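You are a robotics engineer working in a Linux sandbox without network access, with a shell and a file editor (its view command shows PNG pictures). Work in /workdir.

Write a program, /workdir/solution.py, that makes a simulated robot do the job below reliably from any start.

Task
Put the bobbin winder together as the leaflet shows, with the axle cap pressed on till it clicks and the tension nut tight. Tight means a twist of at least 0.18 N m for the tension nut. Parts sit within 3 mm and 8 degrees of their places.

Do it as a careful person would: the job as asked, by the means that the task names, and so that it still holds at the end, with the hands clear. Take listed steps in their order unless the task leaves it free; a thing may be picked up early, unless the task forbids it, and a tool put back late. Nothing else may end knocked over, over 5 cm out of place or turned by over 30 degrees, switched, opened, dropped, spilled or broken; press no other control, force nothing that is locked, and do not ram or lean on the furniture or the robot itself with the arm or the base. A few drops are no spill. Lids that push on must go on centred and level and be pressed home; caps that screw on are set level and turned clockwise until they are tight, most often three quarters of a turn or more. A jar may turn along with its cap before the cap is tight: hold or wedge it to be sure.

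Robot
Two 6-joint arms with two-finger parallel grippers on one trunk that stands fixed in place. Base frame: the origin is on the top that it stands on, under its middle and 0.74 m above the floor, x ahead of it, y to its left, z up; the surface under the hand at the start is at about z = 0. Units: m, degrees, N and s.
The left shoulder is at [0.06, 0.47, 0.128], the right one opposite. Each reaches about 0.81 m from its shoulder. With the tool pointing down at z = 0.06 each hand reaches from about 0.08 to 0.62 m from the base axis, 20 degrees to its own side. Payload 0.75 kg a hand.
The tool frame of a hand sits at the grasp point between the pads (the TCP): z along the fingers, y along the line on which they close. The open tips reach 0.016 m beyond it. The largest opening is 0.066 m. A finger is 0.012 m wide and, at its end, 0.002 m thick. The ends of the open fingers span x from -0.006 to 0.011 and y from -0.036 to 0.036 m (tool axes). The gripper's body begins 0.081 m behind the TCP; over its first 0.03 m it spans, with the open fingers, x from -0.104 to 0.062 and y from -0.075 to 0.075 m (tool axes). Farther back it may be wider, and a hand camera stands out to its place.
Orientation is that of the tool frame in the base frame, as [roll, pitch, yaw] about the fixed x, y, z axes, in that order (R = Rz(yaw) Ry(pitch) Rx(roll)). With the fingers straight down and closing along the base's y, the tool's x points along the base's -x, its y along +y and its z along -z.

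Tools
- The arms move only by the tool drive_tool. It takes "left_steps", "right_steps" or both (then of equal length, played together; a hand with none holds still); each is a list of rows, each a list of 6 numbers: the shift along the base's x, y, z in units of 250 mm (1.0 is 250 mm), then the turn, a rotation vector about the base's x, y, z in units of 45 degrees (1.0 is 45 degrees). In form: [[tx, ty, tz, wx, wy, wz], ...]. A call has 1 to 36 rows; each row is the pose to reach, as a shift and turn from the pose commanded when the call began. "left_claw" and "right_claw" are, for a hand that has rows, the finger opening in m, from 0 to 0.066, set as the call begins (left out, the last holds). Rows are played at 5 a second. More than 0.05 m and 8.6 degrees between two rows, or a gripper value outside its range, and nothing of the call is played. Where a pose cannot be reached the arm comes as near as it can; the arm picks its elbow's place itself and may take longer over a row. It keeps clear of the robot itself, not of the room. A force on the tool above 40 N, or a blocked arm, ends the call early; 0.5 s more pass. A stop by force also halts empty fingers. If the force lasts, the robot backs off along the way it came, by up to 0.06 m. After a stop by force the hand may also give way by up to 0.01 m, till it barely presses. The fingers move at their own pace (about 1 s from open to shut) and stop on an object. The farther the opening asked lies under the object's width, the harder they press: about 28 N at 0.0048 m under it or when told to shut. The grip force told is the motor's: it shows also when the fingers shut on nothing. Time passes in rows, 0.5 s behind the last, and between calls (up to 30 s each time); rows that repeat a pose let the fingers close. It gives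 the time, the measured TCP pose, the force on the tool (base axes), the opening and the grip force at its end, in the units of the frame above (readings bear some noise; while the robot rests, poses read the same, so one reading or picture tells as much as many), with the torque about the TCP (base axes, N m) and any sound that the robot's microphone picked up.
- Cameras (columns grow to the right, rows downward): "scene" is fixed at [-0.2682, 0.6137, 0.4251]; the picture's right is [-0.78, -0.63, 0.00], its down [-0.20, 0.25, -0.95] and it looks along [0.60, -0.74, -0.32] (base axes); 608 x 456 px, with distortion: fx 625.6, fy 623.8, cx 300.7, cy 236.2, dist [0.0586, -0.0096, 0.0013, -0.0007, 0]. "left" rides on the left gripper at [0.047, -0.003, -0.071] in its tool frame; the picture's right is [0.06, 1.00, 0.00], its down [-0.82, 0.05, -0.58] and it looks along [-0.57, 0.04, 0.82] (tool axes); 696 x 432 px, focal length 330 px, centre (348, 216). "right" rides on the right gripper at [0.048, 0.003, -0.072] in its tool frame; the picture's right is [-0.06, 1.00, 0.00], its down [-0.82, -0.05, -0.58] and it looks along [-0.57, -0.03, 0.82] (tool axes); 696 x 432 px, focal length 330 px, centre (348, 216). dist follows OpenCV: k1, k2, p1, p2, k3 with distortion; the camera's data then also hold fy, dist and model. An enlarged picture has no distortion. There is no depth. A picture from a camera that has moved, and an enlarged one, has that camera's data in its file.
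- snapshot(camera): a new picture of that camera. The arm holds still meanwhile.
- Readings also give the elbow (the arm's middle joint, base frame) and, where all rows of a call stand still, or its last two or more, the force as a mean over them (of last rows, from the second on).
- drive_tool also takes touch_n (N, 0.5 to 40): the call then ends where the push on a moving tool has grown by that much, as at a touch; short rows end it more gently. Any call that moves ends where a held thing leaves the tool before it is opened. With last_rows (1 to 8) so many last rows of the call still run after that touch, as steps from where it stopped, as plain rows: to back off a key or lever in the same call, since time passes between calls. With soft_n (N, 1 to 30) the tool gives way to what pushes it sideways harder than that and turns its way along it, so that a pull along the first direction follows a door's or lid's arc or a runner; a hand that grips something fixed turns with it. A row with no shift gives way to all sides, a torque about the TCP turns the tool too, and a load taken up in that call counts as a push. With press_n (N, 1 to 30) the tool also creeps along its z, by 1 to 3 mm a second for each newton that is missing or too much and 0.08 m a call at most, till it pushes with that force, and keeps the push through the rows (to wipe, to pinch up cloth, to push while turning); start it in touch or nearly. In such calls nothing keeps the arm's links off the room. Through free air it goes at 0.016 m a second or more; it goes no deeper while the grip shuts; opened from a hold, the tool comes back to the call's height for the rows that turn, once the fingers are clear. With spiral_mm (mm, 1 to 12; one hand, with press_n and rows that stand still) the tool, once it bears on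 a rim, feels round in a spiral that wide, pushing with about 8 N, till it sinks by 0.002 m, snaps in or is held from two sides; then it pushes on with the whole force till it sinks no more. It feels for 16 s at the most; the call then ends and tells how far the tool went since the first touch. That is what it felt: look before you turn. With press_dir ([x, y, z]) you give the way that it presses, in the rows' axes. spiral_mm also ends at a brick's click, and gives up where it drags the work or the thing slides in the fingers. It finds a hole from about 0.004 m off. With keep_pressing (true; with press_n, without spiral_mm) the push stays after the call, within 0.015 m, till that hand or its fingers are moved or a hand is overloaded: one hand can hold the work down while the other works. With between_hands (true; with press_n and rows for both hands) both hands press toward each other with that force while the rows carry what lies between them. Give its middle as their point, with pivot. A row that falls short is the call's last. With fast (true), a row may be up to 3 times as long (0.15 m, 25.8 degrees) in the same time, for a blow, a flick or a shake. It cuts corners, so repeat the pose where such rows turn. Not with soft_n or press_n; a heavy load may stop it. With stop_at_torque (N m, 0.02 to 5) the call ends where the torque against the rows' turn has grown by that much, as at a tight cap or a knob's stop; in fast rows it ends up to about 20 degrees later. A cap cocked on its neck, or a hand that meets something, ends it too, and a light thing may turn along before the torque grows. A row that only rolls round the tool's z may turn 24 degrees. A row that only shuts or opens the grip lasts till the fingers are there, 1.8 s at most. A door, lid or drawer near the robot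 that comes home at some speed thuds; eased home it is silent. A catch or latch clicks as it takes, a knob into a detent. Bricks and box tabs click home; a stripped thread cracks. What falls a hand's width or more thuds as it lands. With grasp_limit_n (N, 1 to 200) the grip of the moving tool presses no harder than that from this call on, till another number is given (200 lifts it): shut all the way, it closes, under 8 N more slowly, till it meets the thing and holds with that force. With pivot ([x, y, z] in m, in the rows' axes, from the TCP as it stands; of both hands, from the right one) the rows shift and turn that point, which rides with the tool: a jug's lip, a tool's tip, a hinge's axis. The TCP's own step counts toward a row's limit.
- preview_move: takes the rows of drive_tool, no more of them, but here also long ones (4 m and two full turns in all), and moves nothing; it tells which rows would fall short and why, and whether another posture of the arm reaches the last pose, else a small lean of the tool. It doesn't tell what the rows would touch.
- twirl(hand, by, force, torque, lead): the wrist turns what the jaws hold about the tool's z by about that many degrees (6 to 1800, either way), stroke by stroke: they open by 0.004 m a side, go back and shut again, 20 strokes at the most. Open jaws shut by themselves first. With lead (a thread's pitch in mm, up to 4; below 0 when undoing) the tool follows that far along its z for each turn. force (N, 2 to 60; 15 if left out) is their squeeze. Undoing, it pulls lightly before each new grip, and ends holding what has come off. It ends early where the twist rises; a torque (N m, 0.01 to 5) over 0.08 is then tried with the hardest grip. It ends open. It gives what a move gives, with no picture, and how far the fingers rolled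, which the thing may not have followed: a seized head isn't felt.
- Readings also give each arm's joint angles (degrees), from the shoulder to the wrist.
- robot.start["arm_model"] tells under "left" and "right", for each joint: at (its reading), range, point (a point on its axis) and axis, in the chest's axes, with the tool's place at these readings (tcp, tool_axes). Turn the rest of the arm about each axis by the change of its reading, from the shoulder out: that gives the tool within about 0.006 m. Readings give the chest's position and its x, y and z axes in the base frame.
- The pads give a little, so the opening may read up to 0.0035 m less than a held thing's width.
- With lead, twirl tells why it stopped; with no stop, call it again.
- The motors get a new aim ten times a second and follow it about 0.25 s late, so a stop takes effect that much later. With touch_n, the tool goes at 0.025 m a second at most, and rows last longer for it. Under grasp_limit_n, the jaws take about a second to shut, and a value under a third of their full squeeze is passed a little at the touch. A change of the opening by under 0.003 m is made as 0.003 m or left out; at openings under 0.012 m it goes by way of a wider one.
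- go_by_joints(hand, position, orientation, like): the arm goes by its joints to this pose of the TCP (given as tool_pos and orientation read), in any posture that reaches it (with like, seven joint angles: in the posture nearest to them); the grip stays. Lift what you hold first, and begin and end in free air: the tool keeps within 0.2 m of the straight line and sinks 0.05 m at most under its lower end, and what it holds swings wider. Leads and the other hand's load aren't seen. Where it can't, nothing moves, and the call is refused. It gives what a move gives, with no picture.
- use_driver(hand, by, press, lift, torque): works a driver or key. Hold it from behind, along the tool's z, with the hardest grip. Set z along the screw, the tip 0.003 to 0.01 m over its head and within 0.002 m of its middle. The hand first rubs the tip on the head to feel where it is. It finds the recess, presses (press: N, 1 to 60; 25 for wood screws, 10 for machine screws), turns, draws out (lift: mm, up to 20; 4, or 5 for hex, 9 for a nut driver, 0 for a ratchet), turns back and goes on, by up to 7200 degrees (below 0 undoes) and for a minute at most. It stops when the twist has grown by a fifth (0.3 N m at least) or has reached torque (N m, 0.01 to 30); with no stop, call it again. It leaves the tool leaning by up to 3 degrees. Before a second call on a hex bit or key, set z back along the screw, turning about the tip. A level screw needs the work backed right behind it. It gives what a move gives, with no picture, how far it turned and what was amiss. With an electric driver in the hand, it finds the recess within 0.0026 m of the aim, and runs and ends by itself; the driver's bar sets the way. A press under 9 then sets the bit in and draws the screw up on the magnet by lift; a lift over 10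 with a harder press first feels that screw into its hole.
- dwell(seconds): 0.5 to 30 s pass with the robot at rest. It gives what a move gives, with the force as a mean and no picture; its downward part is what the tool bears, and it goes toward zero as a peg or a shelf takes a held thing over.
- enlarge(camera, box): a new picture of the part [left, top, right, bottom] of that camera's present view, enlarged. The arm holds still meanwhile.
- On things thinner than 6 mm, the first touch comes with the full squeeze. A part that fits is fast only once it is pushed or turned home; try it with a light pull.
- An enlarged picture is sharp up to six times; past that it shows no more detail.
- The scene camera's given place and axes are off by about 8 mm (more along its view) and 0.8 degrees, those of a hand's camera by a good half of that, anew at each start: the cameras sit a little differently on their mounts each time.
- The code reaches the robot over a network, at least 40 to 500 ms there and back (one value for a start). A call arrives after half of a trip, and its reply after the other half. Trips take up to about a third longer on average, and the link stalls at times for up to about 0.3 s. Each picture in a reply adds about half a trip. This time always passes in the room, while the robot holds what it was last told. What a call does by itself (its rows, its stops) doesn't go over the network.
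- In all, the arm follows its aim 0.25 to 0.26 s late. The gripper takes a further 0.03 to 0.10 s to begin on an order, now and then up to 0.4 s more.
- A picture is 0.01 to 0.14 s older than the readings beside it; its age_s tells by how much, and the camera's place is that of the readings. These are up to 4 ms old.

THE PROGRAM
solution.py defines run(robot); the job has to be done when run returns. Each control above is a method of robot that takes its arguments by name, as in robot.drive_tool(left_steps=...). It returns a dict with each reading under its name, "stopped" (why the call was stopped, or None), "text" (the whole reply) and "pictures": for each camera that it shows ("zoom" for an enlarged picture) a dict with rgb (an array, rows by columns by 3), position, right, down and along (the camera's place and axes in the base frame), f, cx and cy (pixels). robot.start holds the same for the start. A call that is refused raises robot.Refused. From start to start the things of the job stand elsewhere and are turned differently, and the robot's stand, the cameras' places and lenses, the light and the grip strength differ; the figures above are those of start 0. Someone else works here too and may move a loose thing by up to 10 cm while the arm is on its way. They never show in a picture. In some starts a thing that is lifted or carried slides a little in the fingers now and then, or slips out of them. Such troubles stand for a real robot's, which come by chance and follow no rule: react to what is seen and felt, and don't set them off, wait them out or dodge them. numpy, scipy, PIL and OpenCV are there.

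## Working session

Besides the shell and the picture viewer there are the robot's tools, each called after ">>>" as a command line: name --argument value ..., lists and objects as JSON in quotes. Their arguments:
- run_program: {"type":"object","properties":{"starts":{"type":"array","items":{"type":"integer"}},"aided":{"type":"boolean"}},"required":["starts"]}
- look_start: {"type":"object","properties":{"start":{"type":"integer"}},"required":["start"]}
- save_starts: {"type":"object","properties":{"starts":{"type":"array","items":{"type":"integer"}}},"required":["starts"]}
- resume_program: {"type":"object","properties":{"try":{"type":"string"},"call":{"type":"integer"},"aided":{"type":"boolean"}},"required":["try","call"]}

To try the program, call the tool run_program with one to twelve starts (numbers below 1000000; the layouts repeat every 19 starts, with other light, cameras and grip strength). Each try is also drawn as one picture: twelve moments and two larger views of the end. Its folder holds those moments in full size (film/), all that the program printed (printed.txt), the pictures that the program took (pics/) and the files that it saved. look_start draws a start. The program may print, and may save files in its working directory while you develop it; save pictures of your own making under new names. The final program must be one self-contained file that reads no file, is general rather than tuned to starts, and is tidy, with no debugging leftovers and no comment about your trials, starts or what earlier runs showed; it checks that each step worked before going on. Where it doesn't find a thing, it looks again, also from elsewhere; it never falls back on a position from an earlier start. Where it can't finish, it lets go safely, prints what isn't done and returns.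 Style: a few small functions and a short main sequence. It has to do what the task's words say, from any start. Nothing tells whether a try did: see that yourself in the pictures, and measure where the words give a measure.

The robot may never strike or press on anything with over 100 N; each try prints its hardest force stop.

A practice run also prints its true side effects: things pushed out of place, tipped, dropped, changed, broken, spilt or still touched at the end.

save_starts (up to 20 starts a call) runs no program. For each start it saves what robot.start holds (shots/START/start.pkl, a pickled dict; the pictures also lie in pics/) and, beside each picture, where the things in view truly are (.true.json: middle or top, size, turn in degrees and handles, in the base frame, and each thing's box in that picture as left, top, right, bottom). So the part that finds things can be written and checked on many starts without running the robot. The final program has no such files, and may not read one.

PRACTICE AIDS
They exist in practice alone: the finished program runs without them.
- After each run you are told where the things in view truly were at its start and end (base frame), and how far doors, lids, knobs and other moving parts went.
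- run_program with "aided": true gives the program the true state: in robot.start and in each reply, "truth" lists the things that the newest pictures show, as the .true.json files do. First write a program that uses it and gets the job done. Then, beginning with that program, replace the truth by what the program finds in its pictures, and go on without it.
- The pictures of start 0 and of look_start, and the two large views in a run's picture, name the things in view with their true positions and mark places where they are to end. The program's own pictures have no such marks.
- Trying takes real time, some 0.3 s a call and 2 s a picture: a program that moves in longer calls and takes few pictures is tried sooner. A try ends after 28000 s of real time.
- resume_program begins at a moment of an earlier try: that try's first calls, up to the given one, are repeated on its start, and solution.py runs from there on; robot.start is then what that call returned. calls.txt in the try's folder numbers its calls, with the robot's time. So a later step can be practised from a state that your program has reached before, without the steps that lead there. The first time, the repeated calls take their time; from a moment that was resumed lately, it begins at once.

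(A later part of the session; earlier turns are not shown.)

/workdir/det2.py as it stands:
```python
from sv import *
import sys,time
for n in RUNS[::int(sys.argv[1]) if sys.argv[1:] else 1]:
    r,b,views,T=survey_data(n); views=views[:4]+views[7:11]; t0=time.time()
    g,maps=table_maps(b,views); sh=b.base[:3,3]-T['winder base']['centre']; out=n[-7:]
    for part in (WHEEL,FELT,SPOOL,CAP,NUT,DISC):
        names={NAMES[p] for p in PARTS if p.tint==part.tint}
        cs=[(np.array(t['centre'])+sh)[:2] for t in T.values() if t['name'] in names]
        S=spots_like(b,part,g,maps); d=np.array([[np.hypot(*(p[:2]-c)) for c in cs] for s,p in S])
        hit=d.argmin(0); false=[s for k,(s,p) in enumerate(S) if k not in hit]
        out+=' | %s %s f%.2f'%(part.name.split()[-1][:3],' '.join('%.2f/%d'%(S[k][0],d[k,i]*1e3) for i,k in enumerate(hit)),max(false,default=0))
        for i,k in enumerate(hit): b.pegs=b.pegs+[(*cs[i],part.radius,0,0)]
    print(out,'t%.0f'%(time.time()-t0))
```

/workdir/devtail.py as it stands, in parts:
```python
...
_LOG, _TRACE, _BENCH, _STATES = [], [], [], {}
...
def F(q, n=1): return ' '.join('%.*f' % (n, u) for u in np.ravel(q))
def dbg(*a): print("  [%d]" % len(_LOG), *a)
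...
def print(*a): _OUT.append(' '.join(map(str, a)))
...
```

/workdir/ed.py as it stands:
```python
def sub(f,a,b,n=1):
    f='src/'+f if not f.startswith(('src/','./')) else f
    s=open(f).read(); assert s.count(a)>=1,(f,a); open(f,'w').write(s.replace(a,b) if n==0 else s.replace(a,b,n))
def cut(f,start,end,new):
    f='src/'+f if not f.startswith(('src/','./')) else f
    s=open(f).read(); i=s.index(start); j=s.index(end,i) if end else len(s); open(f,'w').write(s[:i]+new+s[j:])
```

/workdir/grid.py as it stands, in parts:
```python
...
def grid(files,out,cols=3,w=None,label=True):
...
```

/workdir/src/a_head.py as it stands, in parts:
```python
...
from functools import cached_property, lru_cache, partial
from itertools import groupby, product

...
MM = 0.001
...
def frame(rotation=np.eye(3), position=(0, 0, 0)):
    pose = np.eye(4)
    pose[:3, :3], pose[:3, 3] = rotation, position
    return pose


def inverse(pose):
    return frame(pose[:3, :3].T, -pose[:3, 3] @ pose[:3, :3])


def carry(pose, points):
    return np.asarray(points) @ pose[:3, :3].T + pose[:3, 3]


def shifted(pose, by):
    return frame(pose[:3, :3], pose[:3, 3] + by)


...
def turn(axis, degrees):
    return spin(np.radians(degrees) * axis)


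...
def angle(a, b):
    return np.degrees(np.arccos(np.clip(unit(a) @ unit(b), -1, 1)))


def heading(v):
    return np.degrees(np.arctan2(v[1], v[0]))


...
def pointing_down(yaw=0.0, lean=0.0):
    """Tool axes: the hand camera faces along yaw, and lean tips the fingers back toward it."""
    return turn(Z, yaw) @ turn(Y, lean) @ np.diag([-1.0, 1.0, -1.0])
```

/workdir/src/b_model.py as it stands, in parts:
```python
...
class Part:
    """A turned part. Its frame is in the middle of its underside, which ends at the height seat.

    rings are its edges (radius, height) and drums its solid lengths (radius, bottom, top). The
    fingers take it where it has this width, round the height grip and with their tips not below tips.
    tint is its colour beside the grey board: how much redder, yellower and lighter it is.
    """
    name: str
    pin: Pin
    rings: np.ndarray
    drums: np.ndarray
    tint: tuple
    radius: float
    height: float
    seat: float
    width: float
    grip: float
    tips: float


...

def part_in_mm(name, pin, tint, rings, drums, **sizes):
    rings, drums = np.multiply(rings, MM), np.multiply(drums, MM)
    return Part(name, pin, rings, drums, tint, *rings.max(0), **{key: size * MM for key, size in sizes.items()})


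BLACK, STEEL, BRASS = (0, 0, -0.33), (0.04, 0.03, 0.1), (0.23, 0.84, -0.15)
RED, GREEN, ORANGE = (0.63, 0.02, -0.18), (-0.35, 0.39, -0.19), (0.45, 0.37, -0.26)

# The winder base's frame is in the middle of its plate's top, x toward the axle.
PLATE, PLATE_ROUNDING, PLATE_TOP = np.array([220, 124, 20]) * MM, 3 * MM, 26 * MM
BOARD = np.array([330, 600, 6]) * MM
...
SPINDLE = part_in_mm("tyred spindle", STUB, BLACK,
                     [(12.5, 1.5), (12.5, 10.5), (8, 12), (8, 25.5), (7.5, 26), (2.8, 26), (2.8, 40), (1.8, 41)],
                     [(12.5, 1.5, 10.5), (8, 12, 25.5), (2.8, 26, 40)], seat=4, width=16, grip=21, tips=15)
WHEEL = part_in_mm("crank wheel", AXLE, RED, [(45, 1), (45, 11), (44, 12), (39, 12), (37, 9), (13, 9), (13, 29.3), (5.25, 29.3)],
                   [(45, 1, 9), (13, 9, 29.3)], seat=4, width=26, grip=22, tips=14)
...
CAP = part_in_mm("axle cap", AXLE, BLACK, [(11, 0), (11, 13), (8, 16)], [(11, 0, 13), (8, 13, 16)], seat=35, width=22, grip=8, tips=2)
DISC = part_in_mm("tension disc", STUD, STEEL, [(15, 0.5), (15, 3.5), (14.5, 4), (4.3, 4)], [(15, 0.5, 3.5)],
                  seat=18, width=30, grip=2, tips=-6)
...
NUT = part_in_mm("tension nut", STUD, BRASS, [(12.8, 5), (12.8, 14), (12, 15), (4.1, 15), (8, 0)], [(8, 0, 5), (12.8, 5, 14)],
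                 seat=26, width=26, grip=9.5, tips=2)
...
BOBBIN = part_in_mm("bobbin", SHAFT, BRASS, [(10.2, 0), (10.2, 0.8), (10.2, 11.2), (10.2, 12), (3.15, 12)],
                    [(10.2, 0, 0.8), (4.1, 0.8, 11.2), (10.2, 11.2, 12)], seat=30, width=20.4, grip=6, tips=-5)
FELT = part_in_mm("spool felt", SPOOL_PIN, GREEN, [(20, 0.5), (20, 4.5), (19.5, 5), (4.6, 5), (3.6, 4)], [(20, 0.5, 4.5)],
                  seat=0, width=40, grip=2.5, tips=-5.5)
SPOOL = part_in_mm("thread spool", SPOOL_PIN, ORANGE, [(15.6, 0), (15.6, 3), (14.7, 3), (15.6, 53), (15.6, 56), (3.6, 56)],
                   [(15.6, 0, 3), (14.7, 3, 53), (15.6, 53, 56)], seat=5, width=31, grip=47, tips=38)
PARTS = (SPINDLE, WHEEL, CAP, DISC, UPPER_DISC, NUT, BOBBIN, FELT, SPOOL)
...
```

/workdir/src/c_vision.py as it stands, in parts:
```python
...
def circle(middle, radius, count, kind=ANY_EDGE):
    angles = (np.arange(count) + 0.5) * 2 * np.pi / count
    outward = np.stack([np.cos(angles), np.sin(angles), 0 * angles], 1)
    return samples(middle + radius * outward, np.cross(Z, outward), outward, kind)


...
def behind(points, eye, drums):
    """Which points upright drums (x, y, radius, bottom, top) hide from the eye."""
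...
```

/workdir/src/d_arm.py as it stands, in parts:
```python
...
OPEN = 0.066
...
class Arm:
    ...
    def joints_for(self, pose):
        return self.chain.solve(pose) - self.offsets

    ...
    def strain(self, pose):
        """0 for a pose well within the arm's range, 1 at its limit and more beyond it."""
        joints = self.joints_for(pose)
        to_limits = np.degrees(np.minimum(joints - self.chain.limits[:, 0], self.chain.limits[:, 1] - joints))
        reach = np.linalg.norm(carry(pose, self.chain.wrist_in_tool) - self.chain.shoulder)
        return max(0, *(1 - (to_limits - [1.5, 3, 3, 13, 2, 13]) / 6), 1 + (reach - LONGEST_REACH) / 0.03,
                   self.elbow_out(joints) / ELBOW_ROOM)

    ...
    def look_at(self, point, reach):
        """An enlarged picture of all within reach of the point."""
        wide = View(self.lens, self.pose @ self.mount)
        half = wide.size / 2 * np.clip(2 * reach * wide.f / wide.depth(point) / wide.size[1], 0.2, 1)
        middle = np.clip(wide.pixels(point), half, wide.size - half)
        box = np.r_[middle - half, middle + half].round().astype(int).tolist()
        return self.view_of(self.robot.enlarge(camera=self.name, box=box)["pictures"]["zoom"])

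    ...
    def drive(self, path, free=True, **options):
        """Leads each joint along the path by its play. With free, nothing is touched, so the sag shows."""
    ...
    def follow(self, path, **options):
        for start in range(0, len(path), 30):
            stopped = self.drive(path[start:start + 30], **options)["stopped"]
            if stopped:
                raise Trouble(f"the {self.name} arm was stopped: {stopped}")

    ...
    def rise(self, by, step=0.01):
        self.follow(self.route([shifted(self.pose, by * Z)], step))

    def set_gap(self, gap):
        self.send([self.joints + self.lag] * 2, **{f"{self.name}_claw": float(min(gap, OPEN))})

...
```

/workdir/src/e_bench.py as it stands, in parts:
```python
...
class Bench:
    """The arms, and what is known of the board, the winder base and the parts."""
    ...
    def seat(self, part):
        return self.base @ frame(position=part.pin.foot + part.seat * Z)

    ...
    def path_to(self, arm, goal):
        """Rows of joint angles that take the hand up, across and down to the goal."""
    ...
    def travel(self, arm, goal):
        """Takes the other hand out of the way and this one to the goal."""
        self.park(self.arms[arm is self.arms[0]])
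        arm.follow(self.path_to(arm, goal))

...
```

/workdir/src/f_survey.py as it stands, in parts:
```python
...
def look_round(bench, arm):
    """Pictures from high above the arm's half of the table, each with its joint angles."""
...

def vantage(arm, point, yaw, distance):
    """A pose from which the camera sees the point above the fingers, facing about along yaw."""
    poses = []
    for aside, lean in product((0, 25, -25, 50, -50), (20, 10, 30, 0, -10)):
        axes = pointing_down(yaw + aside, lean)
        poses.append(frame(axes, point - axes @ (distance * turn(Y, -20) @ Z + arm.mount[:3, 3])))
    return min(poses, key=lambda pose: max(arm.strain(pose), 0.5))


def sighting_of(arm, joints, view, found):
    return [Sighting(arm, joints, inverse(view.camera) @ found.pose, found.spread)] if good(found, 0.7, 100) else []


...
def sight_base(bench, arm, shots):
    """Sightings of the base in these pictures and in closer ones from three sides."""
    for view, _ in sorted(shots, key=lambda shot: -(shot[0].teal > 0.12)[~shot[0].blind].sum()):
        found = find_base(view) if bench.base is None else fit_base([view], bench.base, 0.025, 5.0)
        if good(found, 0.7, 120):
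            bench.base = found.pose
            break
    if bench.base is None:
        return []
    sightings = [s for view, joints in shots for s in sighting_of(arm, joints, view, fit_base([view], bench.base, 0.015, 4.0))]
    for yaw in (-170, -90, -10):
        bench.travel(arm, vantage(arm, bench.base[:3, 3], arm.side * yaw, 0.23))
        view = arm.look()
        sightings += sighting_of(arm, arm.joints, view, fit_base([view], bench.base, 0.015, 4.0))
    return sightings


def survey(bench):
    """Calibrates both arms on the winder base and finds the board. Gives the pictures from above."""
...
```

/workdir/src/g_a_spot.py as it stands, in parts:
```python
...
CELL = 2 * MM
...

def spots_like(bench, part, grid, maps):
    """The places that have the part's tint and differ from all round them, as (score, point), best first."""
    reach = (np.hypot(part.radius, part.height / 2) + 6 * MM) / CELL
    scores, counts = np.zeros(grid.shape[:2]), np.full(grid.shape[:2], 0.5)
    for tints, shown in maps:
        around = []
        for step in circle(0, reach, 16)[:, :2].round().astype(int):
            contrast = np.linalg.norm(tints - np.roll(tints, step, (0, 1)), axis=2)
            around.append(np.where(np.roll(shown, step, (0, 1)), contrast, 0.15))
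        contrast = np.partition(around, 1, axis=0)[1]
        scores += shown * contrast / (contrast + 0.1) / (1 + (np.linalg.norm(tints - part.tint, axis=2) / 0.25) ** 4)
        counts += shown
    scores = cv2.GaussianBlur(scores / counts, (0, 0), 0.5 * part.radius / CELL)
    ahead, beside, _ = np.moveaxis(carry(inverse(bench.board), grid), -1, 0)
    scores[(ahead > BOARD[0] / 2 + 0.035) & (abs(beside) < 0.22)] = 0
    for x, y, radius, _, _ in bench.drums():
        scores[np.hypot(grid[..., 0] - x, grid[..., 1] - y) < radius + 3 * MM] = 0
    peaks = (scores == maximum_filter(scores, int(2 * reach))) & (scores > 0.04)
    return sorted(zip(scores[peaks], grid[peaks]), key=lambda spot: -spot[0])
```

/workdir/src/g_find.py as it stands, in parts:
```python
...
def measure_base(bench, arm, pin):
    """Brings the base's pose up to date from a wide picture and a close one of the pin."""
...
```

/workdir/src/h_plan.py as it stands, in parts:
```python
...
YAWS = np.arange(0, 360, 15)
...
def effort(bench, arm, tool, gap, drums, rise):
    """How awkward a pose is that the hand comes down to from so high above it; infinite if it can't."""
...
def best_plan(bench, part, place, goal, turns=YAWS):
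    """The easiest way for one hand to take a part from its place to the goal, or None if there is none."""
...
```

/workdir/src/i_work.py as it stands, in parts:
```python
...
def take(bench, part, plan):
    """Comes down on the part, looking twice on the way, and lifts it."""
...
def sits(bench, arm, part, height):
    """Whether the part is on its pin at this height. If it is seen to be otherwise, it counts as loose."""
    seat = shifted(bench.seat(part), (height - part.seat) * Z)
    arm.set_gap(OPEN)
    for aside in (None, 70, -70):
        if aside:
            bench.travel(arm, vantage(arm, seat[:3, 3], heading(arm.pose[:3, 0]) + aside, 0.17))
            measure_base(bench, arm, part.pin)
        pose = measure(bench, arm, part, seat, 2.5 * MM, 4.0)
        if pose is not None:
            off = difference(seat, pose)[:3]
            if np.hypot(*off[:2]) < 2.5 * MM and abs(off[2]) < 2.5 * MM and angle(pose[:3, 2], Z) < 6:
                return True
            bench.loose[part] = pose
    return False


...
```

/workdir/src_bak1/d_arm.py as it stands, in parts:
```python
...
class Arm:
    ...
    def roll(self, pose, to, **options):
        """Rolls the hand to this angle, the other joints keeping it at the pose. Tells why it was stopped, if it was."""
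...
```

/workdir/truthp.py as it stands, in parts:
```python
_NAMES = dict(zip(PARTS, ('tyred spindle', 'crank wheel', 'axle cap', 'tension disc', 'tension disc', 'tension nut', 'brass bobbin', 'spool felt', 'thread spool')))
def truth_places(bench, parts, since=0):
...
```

View /workdir/v/a.png

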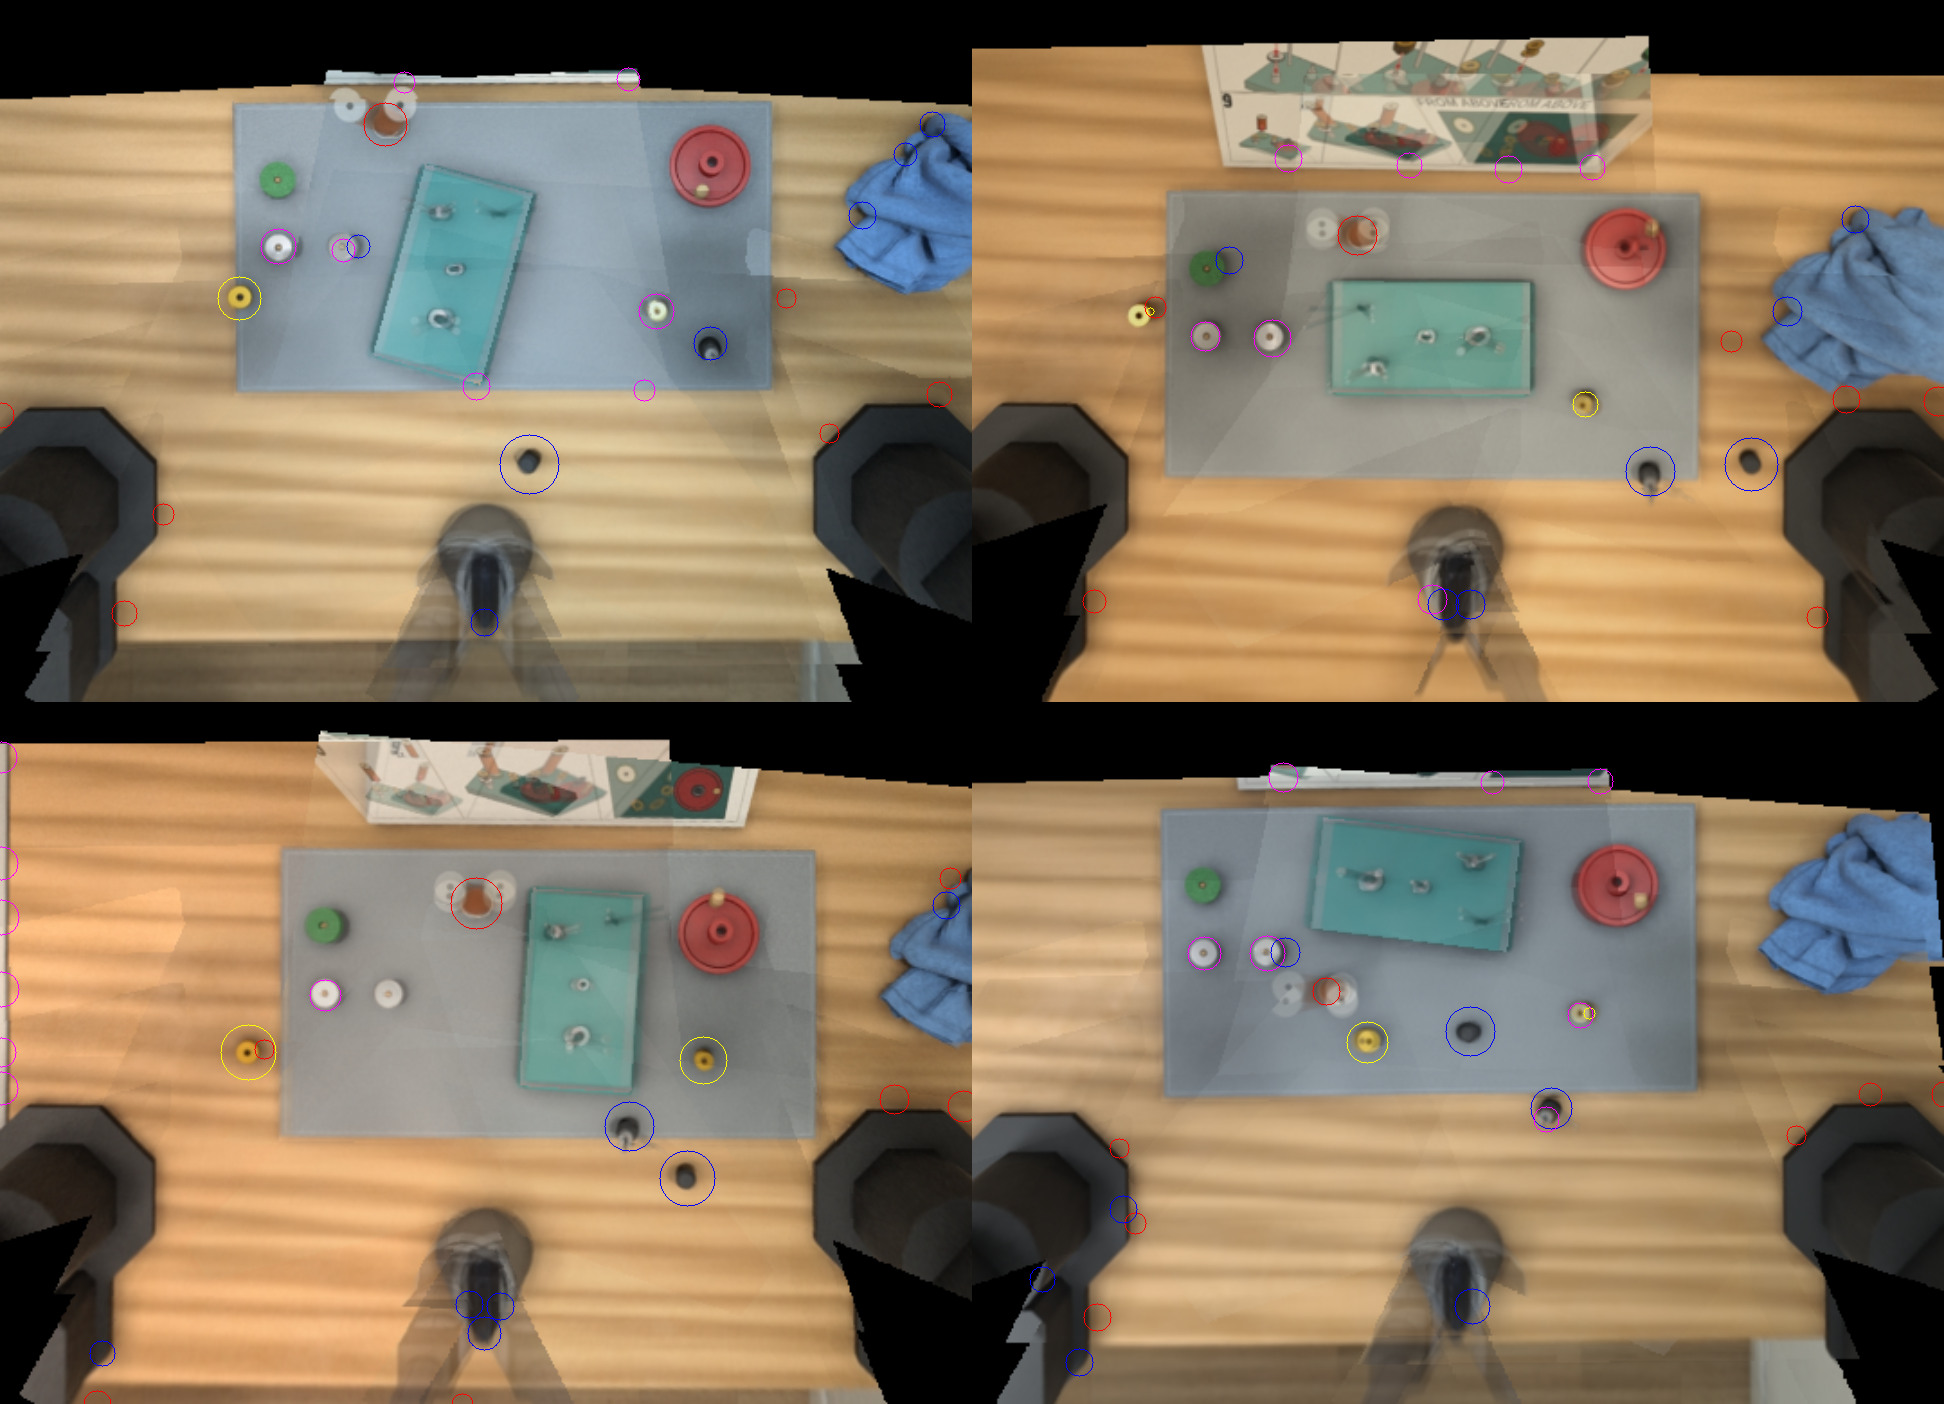

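```bash
cd /workdir && cat > /tmp/e4.py <<'EOF'
import sys; sys.path.insert(0,'/workdir')
from ed import *
sub('b_model.py', "    tint is its colour beside the grey board: how much redder, yellower and lighter it is.", "    tints are the colours that it may have beside the grey board: how much redder, yellower and lighter.")
sub('b_model.py', '    tint: tuple', '    tints: list')
sub('b_model.py', 'pin, tint, rings', 'pin, tints, rings'); sub('b_model.py', 'drums, tint, *rings', 'drums, tints, *rings')
cut('b_model.py', 'BLACK, STEEL, BRASS', "# The winder base's frame", '''BLACK, RED, GREEN, ORANGE = [(0, 0, -0.33)], [(0.63, 0.02, -0.18)], [(-0.35, 0.39, -0.19)], [(0.48, 0.4, -0.28)]
STEEL, BRASS = [(0.04, 0.03, 0.1)], [(0.23, 0.84, -0.15), (0.12, 0.6, 0.1), (0, 0.2, 0.25)]

''')
cut('g_a_spot.py', 'def spots_like', None, '''def spots_like(bench, part, grid, maps):
    """The places that have the part's tint and differ from all round them, as (score, point), best first."""
    reach = (np.hypot(part.radius, part.height / 2) + 8 * MM) / CELL
    scores, counts = np.zeros(grid.shape[:2]), np.full(grid.shape[:2], 0.5)
    for tints, shown in maps:
        around = [np.where(np.roll(shown, step, (0, 1)), np.linalg.norm(tints - np.roll(tints, step, (0, 1)), axis=2), 0.08)
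                  for step in circle(0, reach, 16)[:, :2].round().astype(int)]
        contrast = np.partition(around, 1, axis=0)[1]
        unlike = np.min([np.linalg.norm(tints - tint, axis=2) for tint in part.tints], axis=0)
        scores += shown * contrast / (contrast + 0.12) / (1 + (unlike / 0.22) ** 4)
        counts += shown
    scores = cv2.GaussianBlur(scores / counts, (0, 0), min(part.radius / 2, 0.01) / CELL)
    x, y, _ = np.moveaxis(grid, -1, 0)
    ahead, beside, _ = np.moveaxis(carry(inverse(bench.board), grid), -1, 0)
    scores[(ahead > BOARD[0] / 2 + 0.022) & (abs(beside) < 0.23) | (abs(beside) > 0.39) | (x < 0.01)] *= 0.35
    for drum in bench.drums():
        scores[np.hypot(x - drum[0], y - drum[1]) < drum[2] + 4 * MM] = 0
    peaks = (scores == maximum_filter(scores, int(2 * reach))) & (scores > 0.05)
    return sorted(zip(scores[peaks], grid[peaks]), key=lambda spot: -spot[0])


def vantages(bench, point):
    """Arms and poses for seeing the point at a slant, each from another side, the easiest first."""
    drums, options = bench.drums(), []
    others = [drum for drum in drums if np.hypot(*(drum[:2] - point[:2])) > 3 * MM]
    for arm, yaw, lean in product(bench.arms, YAWS[::2], (-25, -12, 0, 15, 30, 45)):
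        pose = looking_pose(arm, point, yaw, lean, 0.2)
        eye = carry(pose, arm.mount[:3, 3])
        cost = (effort(bench, arm, pose, OPEN, drums, 0) + abs(angle(eye - point, Z) - 32) / 12
                + 8 * behind(circle(point, 0.012, 8)[:, :3], eye, others).mean() + 0.3 * abs(arm.joints_for(pose)[5]))
        options += [(cost, arm, pose, eye - point)] * bool(np.isfinite(cost))
    while options:
        _, arm, pose, ray = min(options, key=lambda option: option[0])
        yield arm, pose
        options = [option for option in options if angle(option[3], ray) > 30]
''')
cut('f_survey.py', 'def vantage(', 'def sighting_of', '''def looking_pose(arm, point, yaw, lean, distance):
    """The hand's pose in which its camera has the point at this distance, a little above the fingertips."""
    axes = pointing_down(yaw, lean)
    return frame(axes, point - axes @ (distance * turn(Y, -20) @ Z + arm.mount[:3, 3]))


''')
sub('f_survey.py', '''        bench.travel(arm, vantage(arm, bench.base[:3, 3], arm.side * yaw, 0.23))
''', '''        poses = [looking_pose(arm, bench.base[:3, 3], arm.side * yaw + aside, lean, 0.23)
                 for aside, lean in product((0, 25, -25, 50, -50), (20, 10, 30, 0, -10))]
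        bench.travel(arm, min(poses, key=lambda pose: max(arm.strain(pose), 0.5)))
''')
sub('./det2.py','p.tint==part.tint','p.tints is part.tints')
sub('i_work.py', '''    for aside in (None, 70, -70):
        if aside:
            bench.travel(arm, vantage(arm, seat[:3, 3], heading(arm.pose[:3, 0]) + aside, 0.17))
            measure_base(bench, arm, part.pin)
''', '''    for arm, vantage in chain([(arm, None)], islice(vantages(bench, seat[:3, 3]), 2)):
        if vantage is not None:
            bench.travel(arm, vantage)
            measure_base(bench, arm, part.pin)
''')
sub('a_head.py', 'from itertools import groupby, product', 'from itertools import chain, groupby, islice, product')
EOF
python3 /tmp/e4.py; python3 det2.py 2 | cut -c6-; cat truthp.py | sed -n '1,20p' > /tmp/tp.py; cat /tmp/tp.py - > main_drop.py <<'EOF'
def truths(since):
    T = {}
    for c in _LOG[since:]:
        for t in c[2].get('truth', []):
            T[t['name'] + (str(round(t['centre'][1], 2)) if t['name'] == 'tension disc' else '')] = t
    return T
def close_ups(bench, T):
    shift = (bench.base[:3, 3] - T['winder base']['centre']) * [1, 1, 0]
    for t in T.values():
        if t['name'] in _NAMES.values() and t['centre'][2] > -0.01:
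            part = [p for p in PARTS if _NAMES[p] == t['name']][0]
            point = np.array(t['centre']) + shift
            for arm, pose in islice(vantages(bench, point), 2):
                bench.travel(arm, pose); arm.look_at(point, np.hypot(part.radius, part.height / 2) + 0.014)
                dbg('CLOSE', t['name'].split()[-1], F(np.array(t['centre']) * 1e3, 0), t['tilt'])
def run(robot):
    bench = Bench(robot)
    survey(bench)
    truth_places(bench, PARTS)
    close_ups(bench, {k: t for k, t in truths(0).items() if not k.startswith(('crank', 'spool'))})
    rng = np.random.default_rng(int(abs(bench.base[0, 3]) * 1e7))
    for part in (SPINDLE, CAP, NUT, BOBBIN, SPOOL, DISC, FELT, WHEEL):
        try:
            plan = best_plan(bench, part, bench.loose[part], bench.seat(part))
            if not plan: continue
            take(bench, part, plan); arm = plan.arm
            path = bench.path_to(arm, shifted(frame(arm.pose[:3, :3], bench.seat(part)[:3, 3]), 0.12 * Z))
            k = rng.integers(1, len(path))
            arm.follow(path[:k]); arm.drive(path[k:k + 6], **{arm.name + '_claw': OPEN}); arm.load = None
            arm.rise(0.03)
        except Trouble as e:
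            print(part.name, e); arm = plan.arm; arm.load = None; arm.set_gap(OPEN); arm.rise(0.05)
    for arm in bench.arms: arm.set_gap(OPEN)
    n = len(_LOG); dbg('LOOK')
    for arm in bench.arms: look_round(bench, arm)
    close_ups(bench, truths(n))
EOF
python3 build.py main_drop.py
```

```text
19 | whe 0.33/9 f0.00 | fel 0.34/1 f0.00 | spo 0.36/1 f0.11 | cap 0.23/10 0.48/1 f0.19 | nut 0.34/1 0.42/2 f0.17 | dis 0.23/2 0.26/1 f0.19 t5
21 | whe 0.38/10 f0.06 | fel 0.34/2 f0.00 | spo 0.26/5 f0.13 | cap 0.39/3 0.35/3 f0.21 | nut 0.44/3 0.52/1 f0.14 | dis 0.21/3 0.26/1 f0.24 t5
24 | whe 0.37/7 f0.00 | fel 0.35/3 f0.00 | spo 0.38/2 f0.16 | cap 0.42/5 0.46/1 f0.20 | nut 0.49/1 0.42/1 f0.17 | dis 0.31/0 0.27/0 f0.18 t5
26 | whe 0.30/25 f0.00 | fel 0.35/1 f0.00 | spo 0.37/3 f0.16 | cap 0.16/3 0.47/3 f0.20 | nut 0.40/1 0.31/1 f0.13 | dis 0.28/0 0.24/0 f0.16 t5
28 | whe 0.27/24 f0.07 | fel 0.37/1 f0.00 | spo 0.28/5 f0.12 | cap 0.36/2 0.49/1 f0.22 | nut 0.29/6 0.54/2 f0.17 | dis 0.24/0 0.34/2 f0.22 t5
22 | whe 0.48/6 f0.06 | fel 0.37/0 f0.00 | spo 0.30/4 f0.08 | cap 0.44/7 0.39/2 f0.18 | nut 0.25/1 0.47/0 f0.11 | dis 0.26/1 0.26/1 f0.20 t5
31 | whe 0.36/3 f0.00 | fel 0.31/2 f0.00 | spo 0.36/5 f0.09 | cap 0.27/5 0.54/1 f0.19 | nut 0.31/1 0.42/4 f0.16 | dis 0.31/1 0.21/3 f0.20 t4
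33 | whe 0.37/23 f0.00 | fel 0.31/3 f0.00 | spo 0.21/6 f0.09 | cap 0.33/7 0.41/3 f0.20 | nut 0.17/1 0.44/4 f0.12 | dis 0.28/4 0.25/2 f0.17 t4
35 | whe 0.31/29 f0.00 | fel 0.35/1 f0.00 | spo 0.31/4 f0.09 | cap 0.41/5 0.47/2 f0.18 | nut 0.39/6 0.40/2 f0.15 | dis 0.24/0 0.27/0 f0.20 t5
37 | whe 0.27/20 f0.05 | fel 0.36/0 f0.00 | spo 0.26/0 f0.10 | cap 0.32/10 0.49/0 f0.23 | nut 0.38/3 0.46/3 f0.19 | dis 0.32/2 0.29/3 f0.18 t4
39 | whe 0.28/29 f0.00 | fel 0.35/1 f0.00 | spo 0.30/5 f0.12 | cap 0.42/5 0.45/0 f0.19 | nut 0.33/4 0.35/1 f0.14 | dis 0.24/1 0.27/1 f0.19 t4
41 | whe 0.40/3 f0.07 | fel 0.37/0 f0.00 | spo 0.23/1 f0.09 | cap 0.43/6 0.41/3 f0.17 | nut 0.28/2 0.51/1 f0.15 | dis 0.26/2 0.27/0 f0.21 t4
43 | whe 0.38/6 f0.05 | fel 0.37/2 f0.00 | spo 0.38/1 f0.16 | cap 0.43/6 0.47/1 f0.21 | nut 0.37/3 0.47/2 f0.20 | dis 0.31/1 0.26/0 f0.17 t4
45 | whe 0.28/26 f0.00 | fel 0.34/1 f0.00 | spo 0.36/4 f0.16 | cap 0.16/4 0.46/3 f0.22 | nut 0.45/1 0.36/1 f0.17 | dis 0.31/0 0.23/0 f0.20 t4
47 | whe 0.28/21 f0.08 | fel 0.37/2 f0.00 | spo 0.24/6 f0.08 | cap 0.39/4 0.46/1 f0.22 | nut 0.37/6 0.57/4 f0.16 | dis 0.25/1 0.33/2 f0.23 t5
52 | whe 0.37/18 f0.00 | fel 0.31/4 f0.00 | spo 0.21/4 f0.08 | cap 0.34/6 0.43/3 f0.25 | nut 0.27/0 0.42/2 f0.17 | dis 0.30/3 0.31/3 f0.19 t4
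1539 lines
```

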